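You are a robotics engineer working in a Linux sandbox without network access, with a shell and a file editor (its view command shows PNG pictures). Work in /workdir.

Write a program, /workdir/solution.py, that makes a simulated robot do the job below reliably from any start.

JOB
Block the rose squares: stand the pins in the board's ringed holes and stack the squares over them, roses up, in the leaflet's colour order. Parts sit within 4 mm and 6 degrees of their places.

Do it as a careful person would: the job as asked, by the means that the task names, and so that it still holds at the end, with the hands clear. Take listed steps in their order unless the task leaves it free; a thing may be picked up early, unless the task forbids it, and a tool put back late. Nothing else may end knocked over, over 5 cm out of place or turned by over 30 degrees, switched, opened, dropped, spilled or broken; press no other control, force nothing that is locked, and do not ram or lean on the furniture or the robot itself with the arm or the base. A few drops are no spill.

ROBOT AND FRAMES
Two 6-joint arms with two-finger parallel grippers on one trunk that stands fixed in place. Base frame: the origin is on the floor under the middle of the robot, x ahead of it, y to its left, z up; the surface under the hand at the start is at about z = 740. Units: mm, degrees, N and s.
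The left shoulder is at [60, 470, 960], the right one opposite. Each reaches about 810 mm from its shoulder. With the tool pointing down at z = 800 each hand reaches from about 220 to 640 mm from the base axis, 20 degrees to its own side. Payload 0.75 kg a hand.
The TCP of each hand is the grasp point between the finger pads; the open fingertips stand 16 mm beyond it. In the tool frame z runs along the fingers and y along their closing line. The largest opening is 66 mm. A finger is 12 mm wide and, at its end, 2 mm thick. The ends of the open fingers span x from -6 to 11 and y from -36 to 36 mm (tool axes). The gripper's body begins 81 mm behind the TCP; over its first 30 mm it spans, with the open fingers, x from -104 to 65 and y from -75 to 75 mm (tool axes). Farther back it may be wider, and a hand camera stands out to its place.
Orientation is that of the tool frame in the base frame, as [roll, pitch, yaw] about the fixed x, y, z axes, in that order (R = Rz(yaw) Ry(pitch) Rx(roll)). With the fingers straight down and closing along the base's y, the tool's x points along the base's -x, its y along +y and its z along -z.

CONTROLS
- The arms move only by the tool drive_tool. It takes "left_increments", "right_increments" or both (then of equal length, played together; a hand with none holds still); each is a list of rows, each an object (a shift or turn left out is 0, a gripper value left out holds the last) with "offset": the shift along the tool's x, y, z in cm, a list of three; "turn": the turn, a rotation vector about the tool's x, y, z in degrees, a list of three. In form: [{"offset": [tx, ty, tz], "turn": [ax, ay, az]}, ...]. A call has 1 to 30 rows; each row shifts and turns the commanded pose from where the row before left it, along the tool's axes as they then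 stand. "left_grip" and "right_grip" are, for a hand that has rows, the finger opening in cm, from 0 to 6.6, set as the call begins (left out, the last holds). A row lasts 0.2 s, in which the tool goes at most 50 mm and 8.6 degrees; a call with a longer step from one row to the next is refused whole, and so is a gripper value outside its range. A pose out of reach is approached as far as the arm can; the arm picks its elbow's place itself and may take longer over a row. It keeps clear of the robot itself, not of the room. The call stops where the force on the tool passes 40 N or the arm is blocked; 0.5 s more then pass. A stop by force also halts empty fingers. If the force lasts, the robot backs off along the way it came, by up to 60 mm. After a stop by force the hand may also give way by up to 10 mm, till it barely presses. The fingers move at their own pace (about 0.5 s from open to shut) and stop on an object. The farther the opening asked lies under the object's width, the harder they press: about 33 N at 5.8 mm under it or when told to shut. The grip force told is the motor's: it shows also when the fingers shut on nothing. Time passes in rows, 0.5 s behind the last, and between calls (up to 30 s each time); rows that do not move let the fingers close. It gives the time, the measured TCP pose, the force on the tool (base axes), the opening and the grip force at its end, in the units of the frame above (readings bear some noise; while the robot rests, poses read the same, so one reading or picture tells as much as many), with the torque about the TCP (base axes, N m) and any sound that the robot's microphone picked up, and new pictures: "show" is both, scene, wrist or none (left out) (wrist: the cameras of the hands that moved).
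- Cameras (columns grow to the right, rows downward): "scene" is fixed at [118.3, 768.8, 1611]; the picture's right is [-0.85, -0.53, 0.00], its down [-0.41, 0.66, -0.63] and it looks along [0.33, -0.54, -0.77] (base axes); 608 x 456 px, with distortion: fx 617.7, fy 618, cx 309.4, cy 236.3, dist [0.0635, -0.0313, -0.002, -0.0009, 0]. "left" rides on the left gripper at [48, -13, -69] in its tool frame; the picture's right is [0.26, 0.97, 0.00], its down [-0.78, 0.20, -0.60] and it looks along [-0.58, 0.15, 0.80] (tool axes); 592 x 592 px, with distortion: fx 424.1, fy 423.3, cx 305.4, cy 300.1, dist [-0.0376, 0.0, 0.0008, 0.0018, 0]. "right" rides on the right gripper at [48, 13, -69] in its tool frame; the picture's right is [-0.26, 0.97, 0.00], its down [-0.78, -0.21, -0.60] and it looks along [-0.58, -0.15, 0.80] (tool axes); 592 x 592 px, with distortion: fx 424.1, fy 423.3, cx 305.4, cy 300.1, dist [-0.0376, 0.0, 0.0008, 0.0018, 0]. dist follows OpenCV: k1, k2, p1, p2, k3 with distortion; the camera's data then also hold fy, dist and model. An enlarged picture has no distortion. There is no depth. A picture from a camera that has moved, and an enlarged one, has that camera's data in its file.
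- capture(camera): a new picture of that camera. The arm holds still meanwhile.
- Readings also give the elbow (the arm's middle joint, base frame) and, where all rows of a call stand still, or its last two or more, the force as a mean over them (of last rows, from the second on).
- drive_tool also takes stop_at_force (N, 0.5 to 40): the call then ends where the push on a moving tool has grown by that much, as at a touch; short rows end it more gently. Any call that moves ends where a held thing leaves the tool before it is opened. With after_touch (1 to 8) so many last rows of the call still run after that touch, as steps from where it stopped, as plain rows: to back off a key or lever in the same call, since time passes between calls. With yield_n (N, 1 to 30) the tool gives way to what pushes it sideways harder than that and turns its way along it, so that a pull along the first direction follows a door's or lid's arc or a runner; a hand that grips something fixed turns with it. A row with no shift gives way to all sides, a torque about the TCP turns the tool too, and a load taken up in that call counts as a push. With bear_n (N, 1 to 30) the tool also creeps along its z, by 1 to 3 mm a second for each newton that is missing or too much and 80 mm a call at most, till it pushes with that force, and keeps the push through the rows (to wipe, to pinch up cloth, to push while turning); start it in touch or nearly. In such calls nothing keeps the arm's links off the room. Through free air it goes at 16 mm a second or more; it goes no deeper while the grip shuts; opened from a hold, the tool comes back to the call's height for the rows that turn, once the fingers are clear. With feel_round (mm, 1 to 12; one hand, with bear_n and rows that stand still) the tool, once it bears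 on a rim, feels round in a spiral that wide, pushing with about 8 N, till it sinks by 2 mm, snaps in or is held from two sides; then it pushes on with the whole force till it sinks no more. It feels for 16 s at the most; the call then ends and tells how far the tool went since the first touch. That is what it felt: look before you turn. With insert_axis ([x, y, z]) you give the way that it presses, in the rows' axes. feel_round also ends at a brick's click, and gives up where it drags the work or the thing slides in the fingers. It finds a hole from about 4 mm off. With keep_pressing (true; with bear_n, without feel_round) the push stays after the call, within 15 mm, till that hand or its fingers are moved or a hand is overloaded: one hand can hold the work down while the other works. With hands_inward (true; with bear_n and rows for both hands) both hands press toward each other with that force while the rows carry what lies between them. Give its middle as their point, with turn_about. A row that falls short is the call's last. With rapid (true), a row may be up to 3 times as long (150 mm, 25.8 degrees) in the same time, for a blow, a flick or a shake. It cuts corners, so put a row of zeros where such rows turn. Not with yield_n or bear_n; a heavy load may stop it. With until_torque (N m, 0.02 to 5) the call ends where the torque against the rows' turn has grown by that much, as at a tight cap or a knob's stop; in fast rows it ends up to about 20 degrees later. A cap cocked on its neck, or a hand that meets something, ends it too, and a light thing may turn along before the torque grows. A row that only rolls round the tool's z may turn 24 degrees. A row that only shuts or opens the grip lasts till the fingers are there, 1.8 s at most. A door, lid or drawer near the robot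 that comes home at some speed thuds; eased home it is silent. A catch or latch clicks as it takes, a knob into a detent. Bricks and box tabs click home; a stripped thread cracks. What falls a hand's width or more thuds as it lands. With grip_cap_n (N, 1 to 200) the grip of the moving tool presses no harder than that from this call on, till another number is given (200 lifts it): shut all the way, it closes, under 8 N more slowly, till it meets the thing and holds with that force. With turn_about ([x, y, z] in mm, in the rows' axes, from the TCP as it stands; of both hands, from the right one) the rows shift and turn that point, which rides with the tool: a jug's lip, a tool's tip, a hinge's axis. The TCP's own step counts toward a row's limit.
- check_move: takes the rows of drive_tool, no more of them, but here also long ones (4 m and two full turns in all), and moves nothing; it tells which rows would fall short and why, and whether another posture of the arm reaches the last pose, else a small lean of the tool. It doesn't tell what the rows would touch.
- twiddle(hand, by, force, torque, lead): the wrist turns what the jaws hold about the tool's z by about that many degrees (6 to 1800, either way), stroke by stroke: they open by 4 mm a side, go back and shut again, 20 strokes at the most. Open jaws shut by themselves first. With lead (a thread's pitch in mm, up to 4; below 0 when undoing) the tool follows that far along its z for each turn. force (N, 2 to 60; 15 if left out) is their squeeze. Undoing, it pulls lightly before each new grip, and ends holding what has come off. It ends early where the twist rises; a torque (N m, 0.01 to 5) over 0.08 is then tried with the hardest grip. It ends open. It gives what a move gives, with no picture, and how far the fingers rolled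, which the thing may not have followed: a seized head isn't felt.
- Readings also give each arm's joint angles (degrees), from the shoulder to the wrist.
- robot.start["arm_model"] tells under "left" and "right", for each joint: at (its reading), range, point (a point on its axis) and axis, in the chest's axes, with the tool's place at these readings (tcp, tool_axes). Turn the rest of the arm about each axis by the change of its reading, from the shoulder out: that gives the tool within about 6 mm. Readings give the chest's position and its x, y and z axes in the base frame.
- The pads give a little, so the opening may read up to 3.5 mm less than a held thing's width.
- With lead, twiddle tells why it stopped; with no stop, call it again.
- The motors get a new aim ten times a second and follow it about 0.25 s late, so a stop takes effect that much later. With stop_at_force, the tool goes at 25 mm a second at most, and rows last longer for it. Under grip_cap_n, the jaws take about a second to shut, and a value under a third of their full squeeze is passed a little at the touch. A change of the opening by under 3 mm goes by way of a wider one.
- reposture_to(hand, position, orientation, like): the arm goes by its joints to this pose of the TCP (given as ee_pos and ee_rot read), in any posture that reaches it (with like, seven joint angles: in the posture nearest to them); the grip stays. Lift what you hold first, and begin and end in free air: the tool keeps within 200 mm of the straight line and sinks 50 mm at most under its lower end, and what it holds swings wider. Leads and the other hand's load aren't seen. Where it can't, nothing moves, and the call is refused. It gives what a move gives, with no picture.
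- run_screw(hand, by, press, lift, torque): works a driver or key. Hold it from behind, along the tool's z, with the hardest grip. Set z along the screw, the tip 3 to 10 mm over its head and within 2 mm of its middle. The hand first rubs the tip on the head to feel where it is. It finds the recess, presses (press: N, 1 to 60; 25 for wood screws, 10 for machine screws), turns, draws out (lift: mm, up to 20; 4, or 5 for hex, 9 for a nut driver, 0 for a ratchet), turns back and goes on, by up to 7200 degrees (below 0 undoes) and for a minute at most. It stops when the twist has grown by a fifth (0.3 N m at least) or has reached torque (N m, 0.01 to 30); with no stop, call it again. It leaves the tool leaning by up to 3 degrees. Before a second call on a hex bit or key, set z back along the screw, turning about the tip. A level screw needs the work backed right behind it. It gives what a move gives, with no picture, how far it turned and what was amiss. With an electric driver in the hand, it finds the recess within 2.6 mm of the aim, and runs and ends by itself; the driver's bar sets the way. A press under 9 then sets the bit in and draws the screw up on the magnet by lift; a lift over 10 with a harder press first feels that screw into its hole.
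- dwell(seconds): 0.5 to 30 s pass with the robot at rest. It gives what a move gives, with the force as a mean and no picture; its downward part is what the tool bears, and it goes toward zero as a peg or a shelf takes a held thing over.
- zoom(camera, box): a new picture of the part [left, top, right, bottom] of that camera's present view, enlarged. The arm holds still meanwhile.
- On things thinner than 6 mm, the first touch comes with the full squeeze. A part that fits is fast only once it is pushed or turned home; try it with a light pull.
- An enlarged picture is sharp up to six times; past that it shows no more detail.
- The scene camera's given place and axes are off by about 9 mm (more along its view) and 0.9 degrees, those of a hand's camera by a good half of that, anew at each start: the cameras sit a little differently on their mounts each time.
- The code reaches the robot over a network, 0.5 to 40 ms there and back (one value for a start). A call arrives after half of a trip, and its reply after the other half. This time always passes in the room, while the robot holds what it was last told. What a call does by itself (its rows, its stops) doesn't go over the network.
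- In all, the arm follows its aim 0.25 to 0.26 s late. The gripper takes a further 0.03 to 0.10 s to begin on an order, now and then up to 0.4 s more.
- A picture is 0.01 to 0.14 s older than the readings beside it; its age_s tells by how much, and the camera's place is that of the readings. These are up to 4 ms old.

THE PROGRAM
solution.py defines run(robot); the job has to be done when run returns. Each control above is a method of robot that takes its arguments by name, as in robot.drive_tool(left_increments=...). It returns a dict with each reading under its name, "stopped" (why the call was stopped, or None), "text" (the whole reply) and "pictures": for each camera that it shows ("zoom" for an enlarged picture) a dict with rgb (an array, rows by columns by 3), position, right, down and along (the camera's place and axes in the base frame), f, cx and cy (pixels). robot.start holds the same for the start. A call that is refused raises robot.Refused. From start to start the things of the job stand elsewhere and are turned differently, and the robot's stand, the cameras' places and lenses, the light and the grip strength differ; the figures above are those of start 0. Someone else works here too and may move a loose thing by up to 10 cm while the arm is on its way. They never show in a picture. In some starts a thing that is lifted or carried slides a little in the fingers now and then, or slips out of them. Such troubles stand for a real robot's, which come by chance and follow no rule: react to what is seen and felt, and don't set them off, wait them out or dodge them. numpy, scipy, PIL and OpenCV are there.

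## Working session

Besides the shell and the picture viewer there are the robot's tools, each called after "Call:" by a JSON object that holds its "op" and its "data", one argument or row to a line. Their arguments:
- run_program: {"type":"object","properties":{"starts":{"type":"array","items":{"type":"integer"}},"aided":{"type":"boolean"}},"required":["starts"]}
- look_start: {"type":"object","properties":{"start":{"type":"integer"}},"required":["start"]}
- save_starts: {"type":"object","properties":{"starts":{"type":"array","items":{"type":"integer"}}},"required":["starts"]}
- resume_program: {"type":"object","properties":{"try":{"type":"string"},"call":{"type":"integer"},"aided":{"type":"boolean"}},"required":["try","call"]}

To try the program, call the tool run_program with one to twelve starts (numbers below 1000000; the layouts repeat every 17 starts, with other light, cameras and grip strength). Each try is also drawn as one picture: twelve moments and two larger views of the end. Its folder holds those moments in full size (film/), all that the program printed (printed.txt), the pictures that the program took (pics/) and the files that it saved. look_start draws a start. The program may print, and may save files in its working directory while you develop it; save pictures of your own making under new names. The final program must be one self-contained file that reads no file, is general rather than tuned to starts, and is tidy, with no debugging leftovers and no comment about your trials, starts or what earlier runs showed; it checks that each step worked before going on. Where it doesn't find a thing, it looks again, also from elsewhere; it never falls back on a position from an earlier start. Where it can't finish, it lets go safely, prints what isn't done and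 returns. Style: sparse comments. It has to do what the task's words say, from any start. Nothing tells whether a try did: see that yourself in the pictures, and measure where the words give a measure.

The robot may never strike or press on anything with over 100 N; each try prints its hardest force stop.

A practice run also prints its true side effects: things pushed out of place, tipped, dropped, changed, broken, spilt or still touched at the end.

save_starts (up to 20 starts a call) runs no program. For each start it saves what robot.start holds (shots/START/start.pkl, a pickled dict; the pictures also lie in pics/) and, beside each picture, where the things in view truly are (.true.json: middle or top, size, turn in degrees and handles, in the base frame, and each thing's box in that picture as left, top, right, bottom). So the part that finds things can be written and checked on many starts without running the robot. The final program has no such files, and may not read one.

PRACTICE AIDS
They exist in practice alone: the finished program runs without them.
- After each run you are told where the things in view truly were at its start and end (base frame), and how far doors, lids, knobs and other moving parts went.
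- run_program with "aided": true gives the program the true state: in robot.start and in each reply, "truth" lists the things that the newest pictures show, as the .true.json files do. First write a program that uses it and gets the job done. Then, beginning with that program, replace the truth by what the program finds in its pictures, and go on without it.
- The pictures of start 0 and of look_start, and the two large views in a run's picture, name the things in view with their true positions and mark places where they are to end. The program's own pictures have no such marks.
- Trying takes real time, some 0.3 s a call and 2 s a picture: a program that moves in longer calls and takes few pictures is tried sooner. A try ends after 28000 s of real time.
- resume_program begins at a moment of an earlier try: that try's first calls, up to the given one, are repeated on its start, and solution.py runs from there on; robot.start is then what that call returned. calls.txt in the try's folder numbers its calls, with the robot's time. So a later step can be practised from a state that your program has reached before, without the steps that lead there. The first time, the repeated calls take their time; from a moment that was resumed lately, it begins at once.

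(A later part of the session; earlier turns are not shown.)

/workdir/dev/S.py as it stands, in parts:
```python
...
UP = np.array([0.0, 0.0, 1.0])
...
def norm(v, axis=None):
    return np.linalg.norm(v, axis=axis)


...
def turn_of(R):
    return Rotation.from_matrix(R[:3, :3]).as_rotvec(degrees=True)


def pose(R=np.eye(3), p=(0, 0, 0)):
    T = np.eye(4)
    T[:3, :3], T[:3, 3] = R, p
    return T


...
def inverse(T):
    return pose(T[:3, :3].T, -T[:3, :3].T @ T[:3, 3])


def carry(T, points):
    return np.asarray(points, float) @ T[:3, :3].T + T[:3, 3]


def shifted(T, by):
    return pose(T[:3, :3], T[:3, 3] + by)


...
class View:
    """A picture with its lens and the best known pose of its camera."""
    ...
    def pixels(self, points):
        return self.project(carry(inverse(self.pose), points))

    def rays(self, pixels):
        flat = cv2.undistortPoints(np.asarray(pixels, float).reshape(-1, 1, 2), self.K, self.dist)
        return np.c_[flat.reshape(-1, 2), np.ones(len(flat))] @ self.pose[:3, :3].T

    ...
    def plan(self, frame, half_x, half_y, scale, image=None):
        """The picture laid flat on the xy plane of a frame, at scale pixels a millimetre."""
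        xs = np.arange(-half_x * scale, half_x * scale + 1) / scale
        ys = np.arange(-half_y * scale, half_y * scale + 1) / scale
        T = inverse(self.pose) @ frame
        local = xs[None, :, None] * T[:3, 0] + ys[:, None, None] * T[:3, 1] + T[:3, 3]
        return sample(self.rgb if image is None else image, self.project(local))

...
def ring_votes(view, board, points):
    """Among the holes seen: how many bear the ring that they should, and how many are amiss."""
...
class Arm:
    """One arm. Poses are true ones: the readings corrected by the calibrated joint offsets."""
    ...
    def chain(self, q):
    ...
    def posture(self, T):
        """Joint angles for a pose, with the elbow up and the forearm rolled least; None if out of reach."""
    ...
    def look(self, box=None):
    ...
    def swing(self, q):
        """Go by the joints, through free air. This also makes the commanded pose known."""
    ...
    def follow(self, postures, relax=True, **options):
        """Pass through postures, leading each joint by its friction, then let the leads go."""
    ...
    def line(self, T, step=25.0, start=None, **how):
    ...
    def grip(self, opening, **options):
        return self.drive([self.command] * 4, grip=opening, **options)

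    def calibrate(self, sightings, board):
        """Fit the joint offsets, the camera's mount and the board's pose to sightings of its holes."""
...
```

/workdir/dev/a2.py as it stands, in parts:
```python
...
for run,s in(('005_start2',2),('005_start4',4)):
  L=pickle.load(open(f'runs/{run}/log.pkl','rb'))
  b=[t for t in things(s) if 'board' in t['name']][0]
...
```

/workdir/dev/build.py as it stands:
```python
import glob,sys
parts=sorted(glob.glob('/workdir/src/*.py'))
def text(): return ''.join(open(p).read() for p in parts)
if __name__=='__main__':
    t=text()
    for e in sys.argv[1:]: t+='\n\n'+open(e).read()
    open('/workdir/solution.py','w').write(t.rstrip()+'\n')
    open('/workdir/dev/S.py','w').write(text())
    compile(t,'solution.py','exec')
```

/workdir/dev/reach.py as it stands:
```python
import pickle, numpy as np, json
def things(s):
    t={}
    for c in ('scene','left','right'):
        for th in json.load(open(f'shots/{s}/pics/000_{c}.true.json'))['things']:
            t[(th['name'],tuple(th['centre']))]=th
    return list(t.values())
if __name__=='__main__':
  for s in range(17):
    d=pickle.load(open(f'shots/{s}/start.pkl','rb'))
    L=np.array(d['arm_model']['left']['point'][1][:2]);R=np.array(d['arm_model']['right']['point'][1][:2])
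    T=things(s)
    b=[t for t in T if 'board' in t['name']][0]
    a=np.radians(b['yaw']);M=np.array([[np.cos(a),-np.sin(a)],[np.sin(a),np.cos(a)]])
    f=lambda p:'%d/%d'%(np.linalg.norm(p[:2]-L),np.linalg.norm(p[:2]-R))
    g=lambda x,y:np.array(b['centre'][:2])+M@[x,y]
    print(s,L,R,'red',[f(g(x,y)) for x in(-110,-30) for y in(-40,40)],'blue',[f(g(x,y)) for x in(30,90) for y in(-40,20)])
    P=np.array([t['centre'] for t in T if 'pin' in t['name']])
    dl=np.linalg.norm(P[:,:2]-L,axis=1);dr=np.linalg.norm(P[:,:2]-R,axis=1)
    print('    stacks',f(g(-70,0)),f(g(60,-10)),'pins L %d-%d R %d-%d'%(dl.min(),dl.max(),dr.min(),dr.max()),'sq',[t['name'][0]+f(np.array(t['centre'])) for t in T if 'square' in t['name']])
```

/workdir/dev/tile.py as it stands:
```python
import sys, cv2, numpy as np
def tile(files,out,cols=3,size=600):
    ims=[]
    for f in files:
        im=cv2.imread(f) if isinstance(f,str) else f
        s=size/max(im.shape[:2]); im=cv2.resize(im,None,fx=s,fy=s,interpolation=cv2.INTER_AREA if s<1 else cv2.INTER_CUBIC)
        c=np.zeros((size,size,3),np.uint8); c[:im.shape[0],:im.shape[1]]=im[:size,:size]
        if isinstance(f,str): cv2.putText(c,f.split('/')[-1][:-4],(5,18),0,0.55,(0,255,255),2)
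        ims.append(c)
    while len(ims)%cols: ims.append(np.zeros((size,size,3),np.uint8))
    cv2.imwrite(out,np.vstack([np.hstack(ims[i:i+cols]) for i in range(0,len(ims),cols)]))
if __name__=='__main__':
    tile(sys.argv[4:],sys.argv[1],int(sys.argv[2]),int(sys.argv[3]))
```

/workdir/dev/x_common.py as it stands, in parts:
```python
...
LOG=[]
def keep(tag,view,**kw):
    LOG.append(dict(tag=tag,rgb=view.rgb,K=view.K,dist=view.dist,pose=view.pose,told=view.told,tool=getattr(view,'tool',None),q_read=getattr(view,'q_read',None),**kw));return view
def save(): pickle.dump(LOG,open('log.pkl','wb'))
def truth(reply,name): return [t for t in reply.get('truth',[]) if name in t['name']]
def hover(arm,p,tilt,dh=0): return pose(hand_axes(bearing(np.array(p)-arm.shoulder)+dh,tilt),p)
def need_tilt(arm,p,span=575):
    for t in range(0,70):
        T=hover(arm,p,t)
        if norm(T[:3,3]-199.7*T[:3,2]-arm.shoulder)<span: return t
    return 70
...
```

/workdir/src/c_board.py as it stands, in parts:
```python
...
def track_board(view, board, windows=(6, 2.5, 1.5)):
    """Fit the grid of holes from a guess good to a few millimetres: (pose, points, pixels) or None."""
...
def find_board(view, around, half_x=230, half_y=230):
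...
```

```bash
cd /workdir; d=runs/008_start2; grep -v -E '^(left_|right_|chest|\[\{|\[\] )' $d/printed.txt | cut -c1-220 | head -24; cat > dev/show.py <<'E'
import pickle,sys; sys.path.insert(0,'/workdir/dev')
from tile import *
L=pickle.load(open(sys.argv[1]+'/log.pkl','rb'))
if len(sys.argv)==2: print([(i,e['tag']) for i,e in enumerate(L)]);sys.exit()
ims=[]
for i in eval(sys.argv[4]):
    im=L[i]['rgb'][...,::-1].copy();cv2.putText(im,'%d %s'%(i,L[i]['tag']),(5,22),0,.7,(0,255,255),2);ims.append(im)
tile(ims,'/workdir/dev/t.png',int(sys.argv[2]),int(sys.argv[3]))
E
python3 dev/show.py $d 5 380 'range(15)'
```

```text
calib 76
calib 61
calib None
calib None
calib None
calib 67
offsets [-0.   -0.57 -1.2   0.63 -1.41 -1.41] mount [  4.26 -12.57  -6.15] [ 0.   -0.28 -0.18] rms 0.2189238636617037 board [532.5  115.13 765.56] -90.27515242050406
pre settle  [ 2.5 -0.7  4.3] [ 2.3 -0.4  3.2] [1.6 0.1 2.2] [-0.5 -0.7  1.1] [-0.3  0.3  0.6] None
at settle  [ 2.  -1.5  4.4] [ 0.5 -0.7  2.3] [ 1.7 -0.7  2.7] [ 1.3 -0.5  2.2] [ 0.7 -0.7  2. ] [ 1.1 -0.5  2.2] None
[ 43.19  19.23 136.38   1.96 -20.89  -1.51]
width 3.8 29.3 [ 0.71 -1.73  2.96]
tip [46.52  0.   44.41]
hover settle  [1.  1.7 1. ] [-0.4  1.4 -0.4] [0.7 0.9 0. ] [-1.1  1.1 -2. ] [-0.3 -0.1 -0.7] None
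[42.16 47.08 71.59  0.05 16.34 -0.22]
board None
down [ 4.77 -4.21  2.53] [-9.9, 6.9, 10.5] None
-126.5]
left joints allow a turn about the tool's z of: [180.0, -170.0]
the left tool went since the first touch: [-4.9, -0.5, -5.6]
pre settle  [1.2 0.5 3.8] [ 0.8 -0.8  2.6] [ 0.4 -0.5  1.9] [-0.1  0.2  0.6] None
at settle  [ 1.2 -0.9  2.6] [ 1.  -0.7  1.8] [ 0.7 -0.6  1.7] [ 0.7 -0.5  1.6] [ 1.1 -0.7  1.6] [ 0.5 -0.3  1.3] None
[ 39.82  22.75 108.67  -0.12  33.4    0.28]
width 0.0 22.6 [ 0.35 -0.55  1.5 ]
tip [20.48  0.   73.66]
```

View /workdir/dev/t.png

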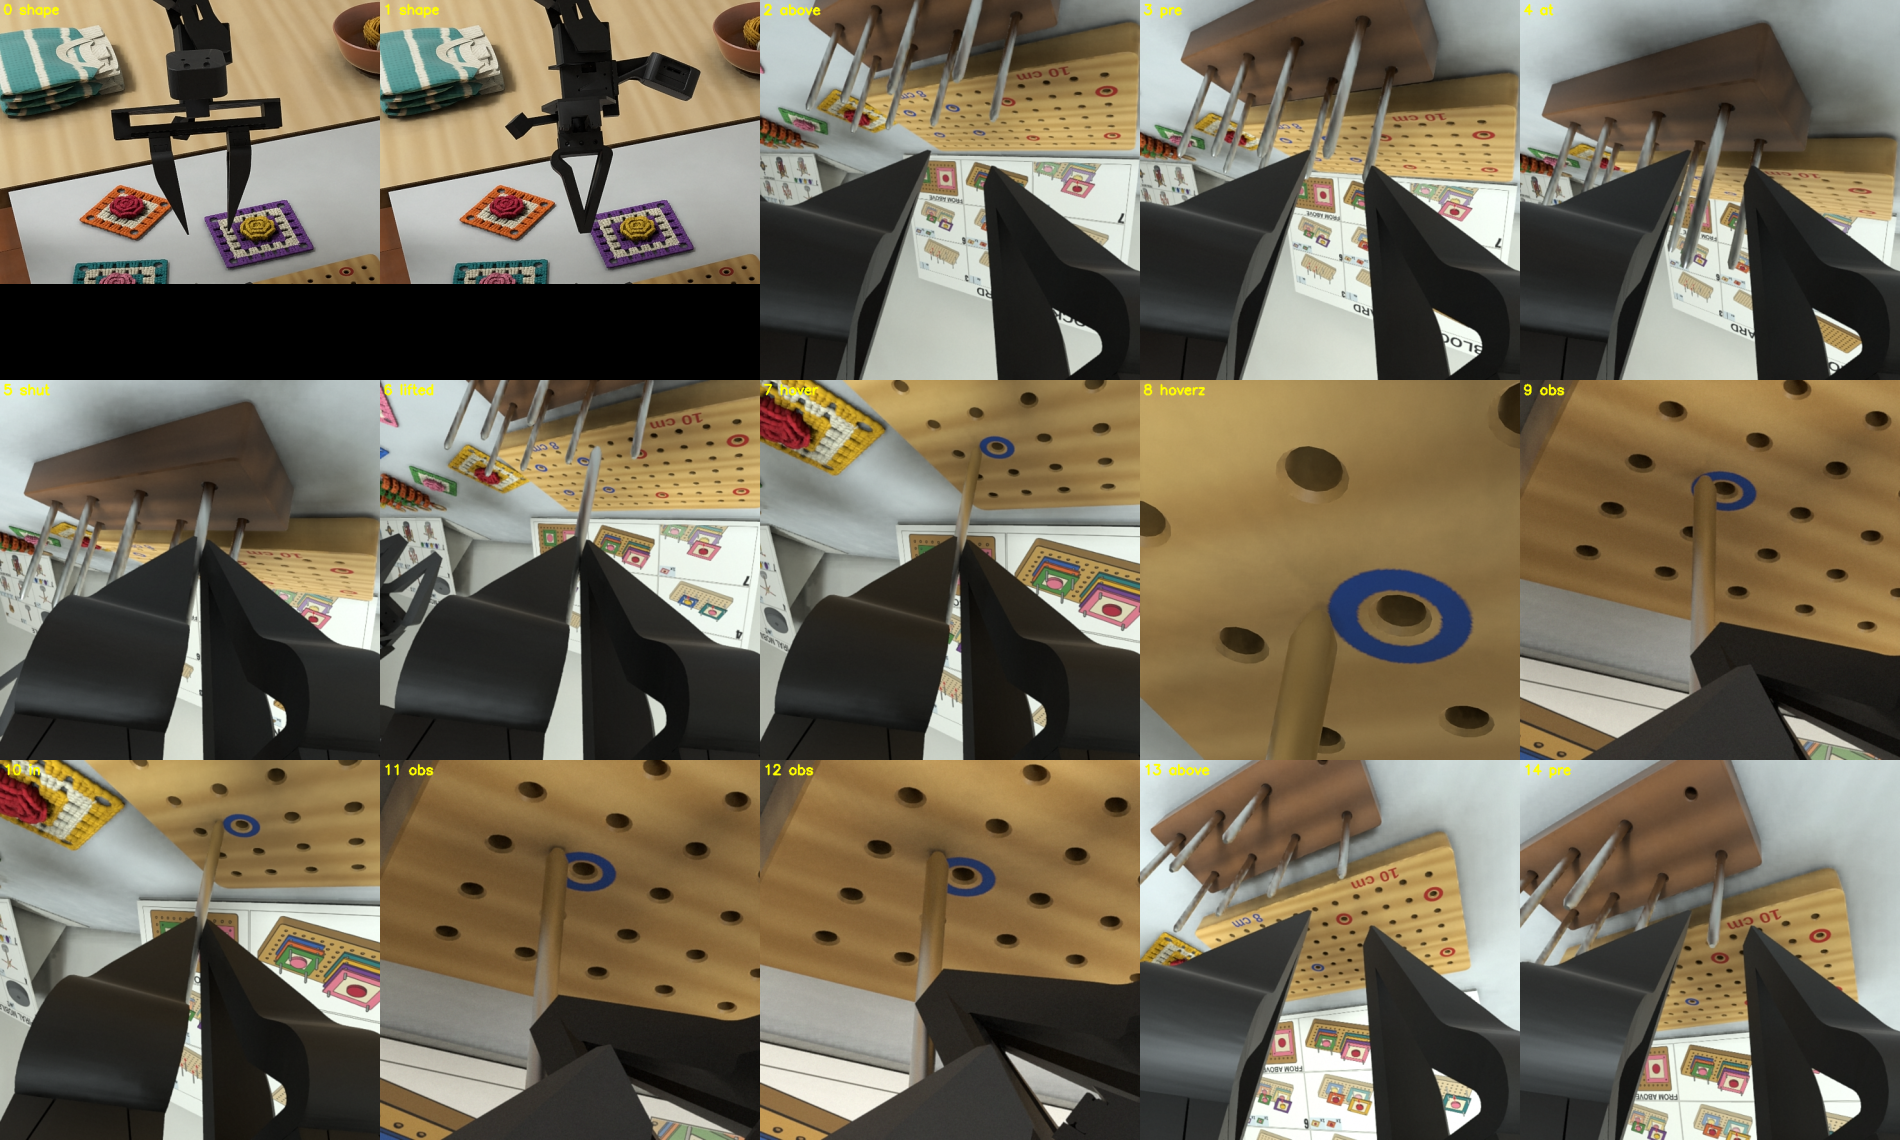

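```bash
cd /workdir; cat > dev/shape.py <<'E'
import pickle,sys; sys.path.insert(0,'dev')
from S import *
L=pickle.load(open('runs/008_start2/log.pkl','rb'))
def mk(e):
    v=View.__new__(View);v.__dict__.update(e);return v
ims=[]
for i,ax in((0,1),(1,0)):
    v=mk(L[i]);T=L[i]['tool2'];x=T[:3,ax];z=T[:3,2]
    F=pose(np.c_[x,z,np.cross(x,z)],T[:3,3]-60*z)
    im=v.plan(F,130,110,3.4);im=(255*(im/255)**.55).astype(np.uint8)[...,::-1].copy()
    for k in range(-120,121,20):
        cv2.line(im,(int((k+130)*3.4),0),(int((k+130)*3.4),999),(0,255,0),1);cv2.putText(im,str(k),(int((k+130)*3.4),12),0,.4,(255,0,0))
        cv2.line(im,(0,int((k+110)*3.4)),(999,int((k+110)*3.4)),(0,255,0),1);cv2.putText(im,str(k-60),(0,int((k+110)*3.4)),0,.4,(255,0,0))
    ims.append(im)
cv2.imwrite('dev/t.png',np.hstack(ims))
E
python3 dev/shape.py
```

```text
(no output)
```

View /workdir/dev/t.png

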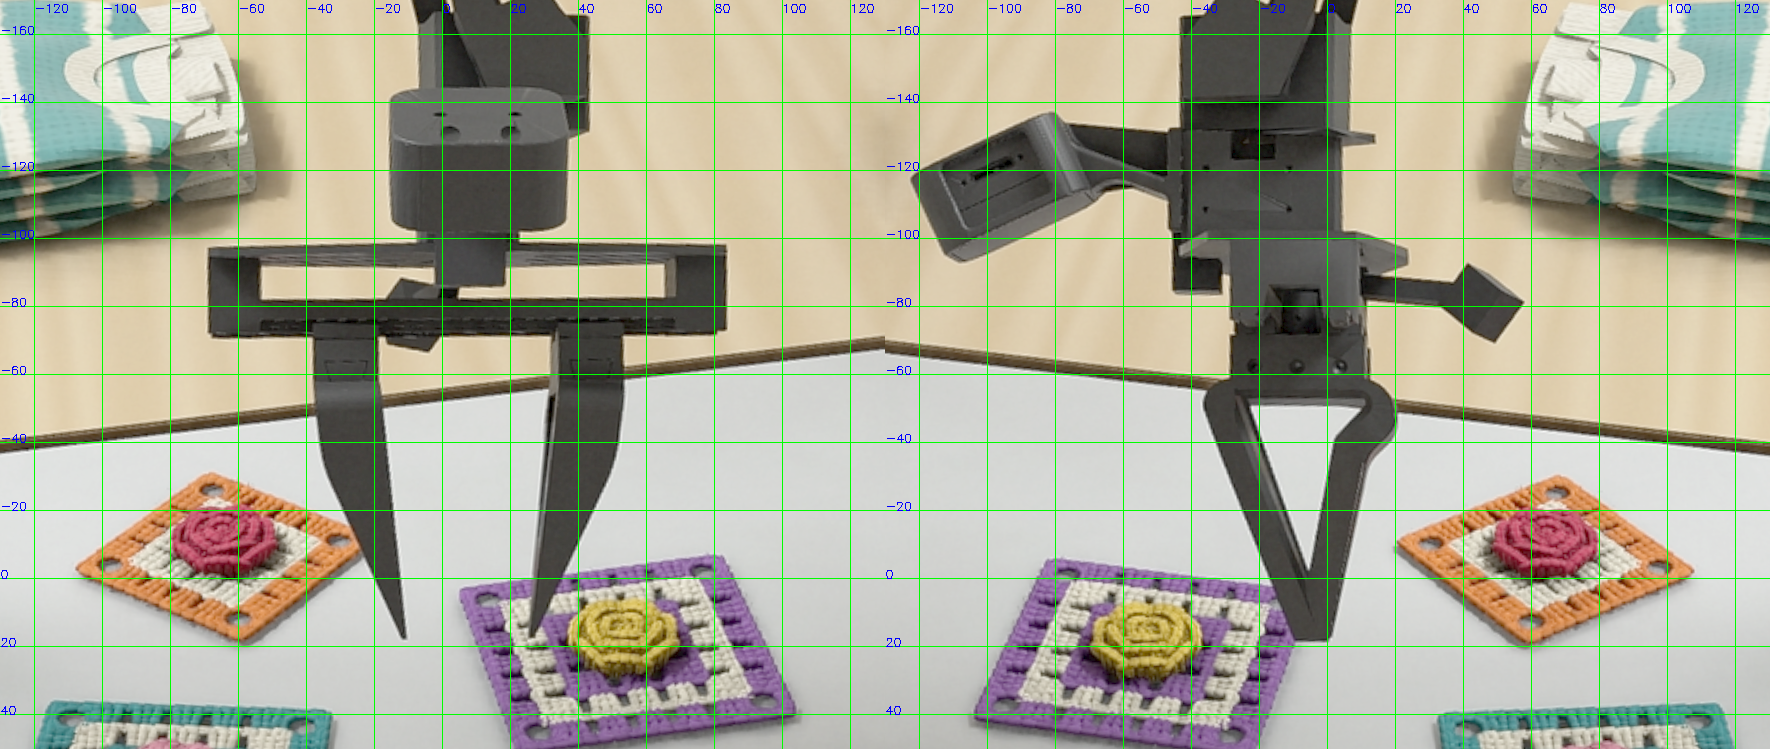

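```bash
cd /workdir
cat > dev/x2.py <<'E'
def calib2(arm,c,poses):
    S=[];B=None
    for T in poses:
        q=arm.posture(T)
        if q is None: continue
        arm.swing(q);v=arm.look()
        r=(B is not None and len(S)>1 and track_board(v,B)) or find_board(v,c)
        keep('cal',v,side=arm.side,found=r)
        if r:
            S.append((v,r[1],r[2]));B,e=arm.calibrate(S,r[0] if B is None else B)
    print(arm.side,len(S),'offsets',arm.offsets,'mount',(inverse(arm.told_mount)@arm.mount)[:3,3],turn_of(inverse(arm.told_mount)@arm.mount),'rms %.2f'%e,B[:3,3])
    return B
def run(robot):
    rng=np.random.default_rng(0)
    L,R=Arm(robot,'left'),Arm(robot,'right')
    b=truth(robot.start,'board')[0];c=np.array(b['centre'])
    R.swing(R.posture(hover(R,[330,-330,1000],0)))
    u=(c-L.shoulder)*[1,1,0];u/=norm(u);w=np.cross(UP,u);P=[]
    for a,bb,z,dt,dh in((-90,0,960,0,0),(-70,40,890,5,-35),(-70,-30,890,5,35),(-50,30,880,28,0),(-20,-30,880,12,0),(-110,0,900,0,0),(-60,60,880,0,-80),(-60,-40,880,0,70),(-10,0,830,35,0)):
        p=np.array([*c[:2],z])+a*u+bb*w;P.append(hover(L,p,need_tilt(L,p)+dt,dh))
    calib2(L,c,P)
    for arm,p in((L,[430,380,900]),(R,[430,-200,900])):
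        arm.swing(arm.posture(hover(arm,p,0)))
        for g in(66,36,12):
            arm.grip(g);v=keep('f',arm.look(),side=arm.side,w=arm.width,mount=arm.mount,tm=arm.told_mount)
            for s in(-1,1):
                x=v.pixels(carry(arm.tool,[3,s*g/2,14]));keep('fz',arm.look([*(x-50),*(x+50)]),side=arm.side,w=arm.width,s=s)
    D=[]
    for i in range(22):
        r=rng.uniform(330,750);az=np.radians(rng.uniform(-45,-10));p=L.shoulder+[r*np.cos(az),r*np.sin(az),0];p[2]=rng.uniform(890,920)
        if p[0]>640: continue
        T=hover(L,p,need_tilt(L,p)+rng.choice([0,10,30])*(r<600));L.swing(L.posture(T))
        for k,d in enumerate(([0,0,-20],[0,0,-20],[0,0,-20],[0,0,0],[0,0,0],[3,3,0],[3,3,0],[-3,3,-3])):
            q0=L.q;qs=L.line(shifted(T,d),12,loose=True);L.follow(qs);D.append((i,k,q0,np.array(qs),L.q))
    LOG.append(dict(tag='D',D=D));save()
E
python3 dev/build.py dev/x_common.py dev/x2.py
```

```text
(no output)
```

Call:
{"op": "run_program", "data": {
  "starts": [9,13],
  "aided": true
}}

```text
start 9: the program ran to its end; ended at 241 s after 216 calls; force stops 0; side effects: none; picture: runs/009_start9/film.png
truly, at the start (base frame, mm): blocking board middle [486.0, 145.0, 752.0], turned -90.0 degrees; blocking pin middle [324.0, 160.0, 789.0], turned -96.0 degrees; blocking pin middle [360.0, 157.0, 789.0], turned -96.0 degrees; blocking pin middle [320.0, 121.0, 789.0], turned -96.0 degrees; blocking pin middle [356.0, 117.0, 789.0], turned -96.0 degrees; large rose square middle [321.0, 291.0, 747.0], turned 112.0 degrees; large rose square middle [543.0, -66.0, 747.0], turned -97.0 degrees; large rose square middle [549.0, 356.0, 747.0], turned 98.0 degrees; large rose square middle [341.0, -85.0, 747.0], turned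 -171.0 degrees; blocking pin middle [316.0, 81.0, 789.0], turned -96.0 degrees; blocking pin middle [351.0, 77.0, 789.0], turned -96.0 degrees; blocking pin middle [311.0, 41.0, 789.0], turned -96.0 degrees; blocking pin middle [347.0, 37.0, 789.0], turned -96.0 degrees; small rose square middle [333.0, -226.0, 747.0], turned -82.0 degrees; small rose square middle [425.0, 463.0, 747.0], turned 81.0 degrees; small rose square middle [528.0, -230.0, 747.0], turned 167.0 degrees
truly, at the end (base frame, mm): blocking board middle [486.0, 145.0, 752.0], turned -90.0 degrees; blocking pin middle [324.0, 160.0, 789.0], turned -96.0 degrees; blocking pin middle [360.0, 157.0, 789.0], turned -96.0 degrees; blocking pin middle [320.0, 121.0, 789.0], turned -96.0 degrees; blocking pin middle [356.0, 117.0, 789.0], turned -96.0 degrees; large rose square middle [321.0, 291.0, 747.0], turned 112.0 degrees; large rose square middle [543.0, -66.0, 747.0], turned -97.0 degrees; large rose square middle [549.0, 356.0, 747.0], turned 98.0 degrees; large rose square middle [341.0, -85.0, 747.0], turned -171.0 degrees; blocking pin middle [316.0, 81.0, 789.0], turned -96.0 degrees; blocking pin middle [351.0, 77.0, 789.0], turned -96.0 degrees; blocking pin middle [311.0, 41.0, 789.0], turned -96.0 degrees; blocking pin middle [347.0, 37.0, 789.0], turned -96.0 degrees; small rose square middle [333.0, -226.0, 747.0], turned -82.0 degrees; small rose square middle [425.0, 463.0, 747.0], turned 81.0 degrees; small rose square middle [528.0, -230.0, 747.0], turned 167.0 degrees
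left 9 offsets [-0.    1.23 -3.45  4.08  2.64  1.23] mount [8.47 7.15 5.02] [ 0.46 -0.4  -0.46] rms 1.27 [484.83 128.25 777.09]

start 13: the program ran to its end; ended at 238 s after 216 calls; force stops 0; side effects: none; picture: runs/009_start13/film.png
truly, at the start (base frame, mm): blocking board middle [538.0, 150.0, 752.0], turned -90.0 degrees; blocking pin middle [341.0, 171.0, 789.0], turned -81.0 degrees; blocking pin middle [377.0, 177.0, 789.0], turned -81.0 degrees; blocking pin middle [347.0, 132.0, 789.0], turned -81.0 degrees; blocking pin middle [383.0, 138.0, 789.0], turned -81.0 degrees; large rose square middle [347.0, 373.0, 747.0], turned 179.0 degrees; large rose square middle [513.0, -67.0, 747.0], turned -8.0 degrees; large rose square middle [573.0, 392.0, 747.0], turned 132.0 degrees; large rose square middle [347.0, -96.0, 747.0], turned 76.0 degrees; blocking pin middle [354.0, 92.0, 789.0], turned -81.0 degrees; blocking pin middle [389.0, 98.0, 789.0], turned -81.0 degrees; blocking pin middle [360.0, 53.0, 789.0], turned -81.0 degrees; blocking pin middle [396.0, 59.0, 789.0], turned -81.0 degrees; small rose square middle [319.0, -231.0, 747.0], turned -132.0 degrees; small rose square middle [403.0, 577.0, 747.0], turned 136.0 degrees; small rose square middle [666.0, -162.0, 747.0], turned -12.0 degrees
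truly, at the end (base frame, mm): blocking board middle [538.0, 150.0, 752.0], turned -90.0 degrees; blocking pin middle [341.0, 171.0, 789.0], turned -81.0 degrees; blocking pin middle [377.0, 177.0, 789.0], turned -81.0 degrees; blocking pin middle [347.0, 132.0, 789.0], turned -81.0 degrees; blocking pin middle [383.0, 138.0, 789.0], turned -81.0 degrees; large rose square middle [347.0, 373.0, 747.0], turned 179.0 degrees; large rose square middle [513.0, -67.0, 747.0], turned -8.0 degrees; large rose square middle [573.0, 392.0, 747.0], turned 132.0 degrees; large rose square middle [347.0, -96.0, 747.0], turned 76.0 degrees; blocking pin middle [354.0, 92.0, 789.0], turned -81.0 degrees; blocking pin middle [389.0, 98.0, 789.0], turned -81.0 degrees; blocking pin middle [360.0, 53.0, 789.0], turned -81.0 degrees; blocking pin middle [396.0, 59.0, 789.0], turned -81.0 degrees; small rose square middle [319.0, -231.0, 747.0], turned -132.0 degrees; small rose square middle [403.0, 577.0, 747.0], turned 136.0 degrees; small rose square middle [666.0, -162.0, 747.0], turned -12.0 degrees
left 9 offsets [-0.    0.05 -0.37  2.23  0.11  2.  ] mount [-1.16  2.37 -0.98] [-0.06  0.13  0.01] rms 0.20 [535.86 141.57 767.89]
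```

```bash
cd /workdir; d=$(ls -d runs/*start9|tail -1); python3 dev/show.py $d 6 300 '[9,10,11,13,14,16,17,18,19,20,25,26]'
```

```text
(no output)
```

View /workdir/dev/t.png

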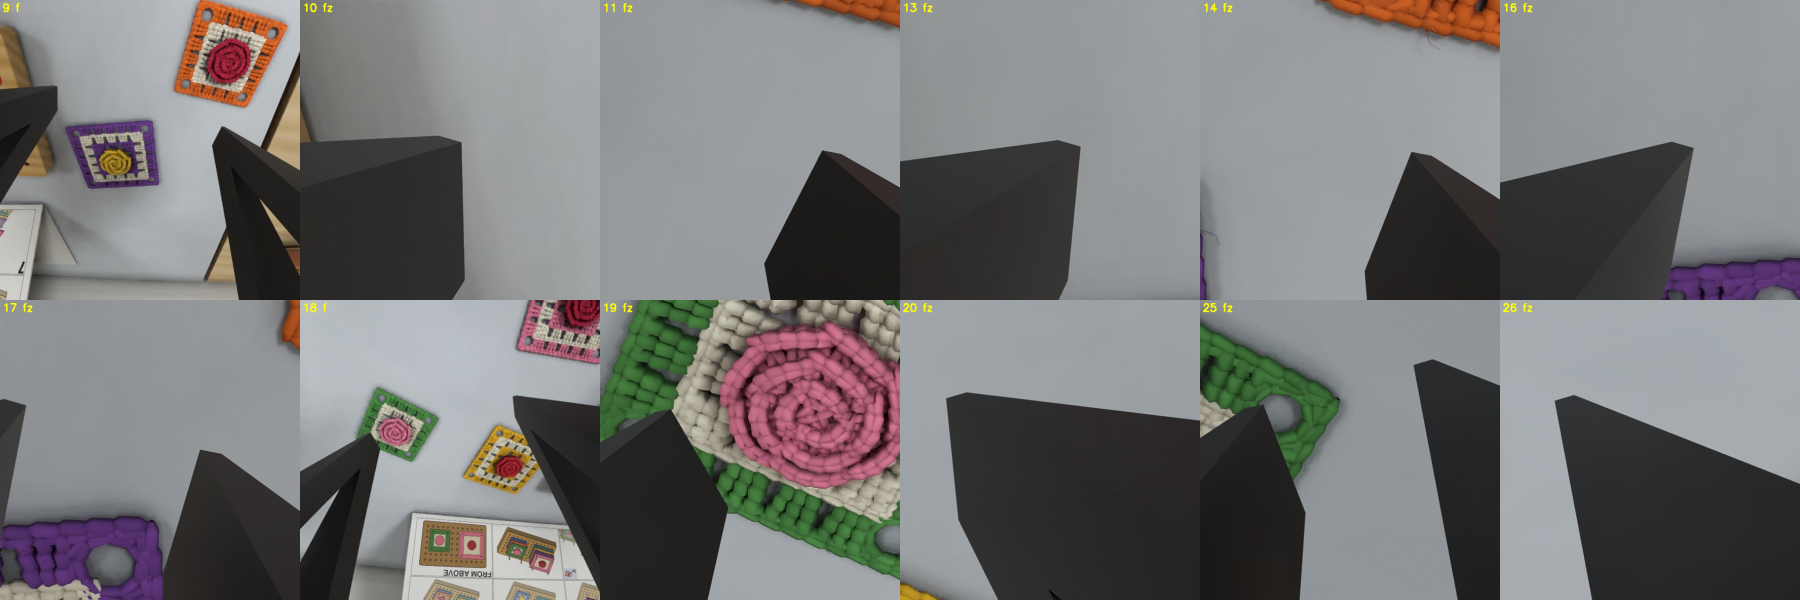

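```bash
cd /workdir; cat > dev/util.py <<'E'
import pickle,sys,glob,time; sys.path.insert(0,'/workdir/dev')
from S import *
from reach import things
from tile import tile
np.set_printoptions(precision=2,suppress=True,linewidth=200)
def mk(e):
    v=View.__new__(View);v.__dict__.update(e);return v
class Fake:
    def __init__(s,n): s.start=pickle.load(open(f'/workdir/shots/{n%17}/start.pkl','rb'))
def log(run): return pickle.load(open(f'/workdir/runs/{run}/log.pkl','rb'))
E
cat > dev/a4.py <<'E'
from util import *
for run,s in(('009_start9',9),('009_start13',13)):
    L=log(run);arm=Arm(Fake(s),'left');S=[]
    for e in L:
        if e['tag']=='cal':
            v=mk(e);v.pose=v.told;r=e['found'];ok=ring_votes(mk(e),r[0],r[1]);print(len(r[1]),ok,end=' | ')
            if ok[1]==0 and ok[0]>0: S.append((v,r[1],r[2]));B=r[0]
    B,err=arm.calibrate(S,B);print('\n',arm.offsets,(inverse(arm.told_mount)@arm.mount)[:3,3],err,B[:3,3])
    for side in('left',):
        ws={}
        for e in L:
            if e['tag']=='fz' and e['side']==side:
                v=mk(e);v.pose=arm.mount;g=v.rgb.max(2);m=(g<.62*np.median(g[:100])).astype(np.uint8)
                n,l=cv2.connectedComponents(m);yy,xx=np.nonzero(l==l[450,296+e['s']*150]);i=np.argmax(-e['s']*xx*.7-yy*.7)
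                ws.setdefault(e['s'],[]).append((e['w'],v.rays([[xx[i],yy[i]]])[0]))
        def res(x):
            o=[]
            for sg in ws:
                for w,r in ws[sg]:
                    d=np.array([x[0],sg*(w/2+x[3])+x[1],x[2]])-arm.mount[:3,3];o+=list(np.cross(d,r/norm(r)))
            return o
        f=least_squares(res,[5,0,16,0]);print('vertex',f.x,np.std(f.fun))
    D=L[-1]['D'];rows=[]
    for i,k,q0,qs,q1 in D:
        last=q0;side=np.zeros(6)
        for q in qs:
            mv=abs(q-last)>.03;side,last=np.where(mv,np.sign(q-last),side),np.where(mv,q,last)
        T,ax,pt=arm.chain(qs[-1]);h=lambda p:np.hypot(*(p-arm.shoulder)[:2]);com=T[:3,3]-110*T[:3,2]
        rows.append((k,side,q1-qs[-1],qs[-1]-q0,h(com),h(com)-h(pt[2]),h(com)-h(pt[4])))
    for j in range(6):
        o='j%d'%j
        for sd in(-1,0,1):
            R=[r for r in rows if r[1][j]==sd]
            if len(R)<5: continue
            e=np.array([r[2][j] for r in R]);X=np.c_[np.ones(len(R)),[(r[4+{2:1,4:2}.get(j,0)]-{2:300,4:30}.get(j,500))/100 for r in R]];c=np.linalg.lstsq(X,e,rcond=None)[0]
            o+=' | side %d n %d fit %s sd %.2f'%(sd,len(R),c,np.std(e-X@c))
        print(o)
E
python3 dev/a4.py
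```

```text
78 (np.int64(4), np.int64(0)) | 72 (np.int64(3), np.int64(0)) | 67 (np.int64(4), np.int64(0)) | 38 (np.int64(1), np.int64(0)) | 50 (np.int64(1), np.int64(0)) | 70 (np.int64(3), np.int64(0)) | 73 (np.int64(4), np.int64(0)) | 54 (np.int64(4), np.int64(0)) | 33 (np.int64(1), np.int64(0)) | 
 [ 0.    1.23 -3.45  4.08  2.64  1.23] [8.47 7.15 5.02] 1.273318389221457 [484.82 128.25 777.09]
vertex [ 15.66  -0.19 -11.23  -6.47] 1.5998342961057872
j0 | side -1 n 63 fit [0.   0.01] sd 0.09 | side 0 n 22 fit [0.02 0.01] sd 0.08 | side 1 n 67 fit [ 0.02 -0.01] sd 0.11
j1 | side -1 n 61 fit [-0.12  0.4 ] sd 0.19 | side 0 n 8 fit [-0.06  0.06] sd 0.02 | side 1 n 83 fit [-0.15  0.12] sd 0.15
j2 | side -1 n 87 fit [0.3 0.1] sd 0.29 | side 1 n 61 fit [-0.04  0.22] sd 0.29
j3 | side -1 n 63 fit [-0.03  0.  ] sd 0.36 | side 0 n 16 fit [ 0.06 -0.08] sd 0.26 | side 1 n 73 fit [-0.02 -0.04] sd 0.31
j4 | side -1 n 72 fit [-0.05  0.35] sd 0.19 | side 0 n 7 fit [-0.05  0.25] sd 0.16 | side 1 n 73 fit [-0.1   0.32] sd 0.21
j5 | side -1 n 57 fit [-0.06  0.13] sd 0.42 | side 0 n 35 fit [0.1  0.06] sd 0.15 | side 1 n 60 fit [-0.01 -0.01] sd 0.44
72 (np.int64(5), np.int64(0)) | 68 (np.int64(3), np.int64(0)) | 69 (np.int64(6), np.int64(0)) | 47 (np.int64(2), np.int64(0)) | 58 (np.int64(3), np.int64(0)) | 66 (np.int64(3), np.int64(0)) | 78 (np.int64(4), np.int64(0)) | 62 (np.int64(5), np.int64(0)) | 33 (np.int64(1), np.int64(0)) | 
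 [ 0.    0.05 -0.37  2.23  0.11  2.  ] [-1.16  2.37 -0.98] 0.1970721243613189 [535.86 141.57 767.89]
vertex [ 19.07  -4.68 -16.77  -8.98] 1.8663990098400982
j0 | side -1 n 70 fit [0.02 0.02] sd 0.07 | side 0 n 27 fit [-0.01  0.01] sd 0.05 | side 1 n 55 fit [-0.04  0.01] sd 0.07
j1 | side -1 n 64 fit [-0.23  0.4 ] sd 0.15 | side 1 n 84 fit [-0.05  0.12] sd 0.13
j2 | side -1 n 96 fit [0.15 0.14] sd 0.16 | side 1 n 52 fit [0.01 0.21] sd 0.22
j3 | side -1 n 50 fit [-0.03  0.01] sd 0.25 | side 0 n 35 fit [-0.03  0.  ] sd 0.09 | side 1 n 67 fit [-0.02 -0.02] sd 0.29
j4 | side -1 n 69 fit [-0.08  0.36] sd 0.19 | side 0 n 12 fit [0.05 0.02] sd 0.20 | side 1 n 71 fit [-0.04  0.07] sd 0.18
j5 | side -1 n 47 fit [-0.03  0.04] sd 0.35 | side 0 n 45 fit [-0.03  0.  ] sd 0.12 | side 1 n 60 fit [0.01 0.01] sd 0.30
```

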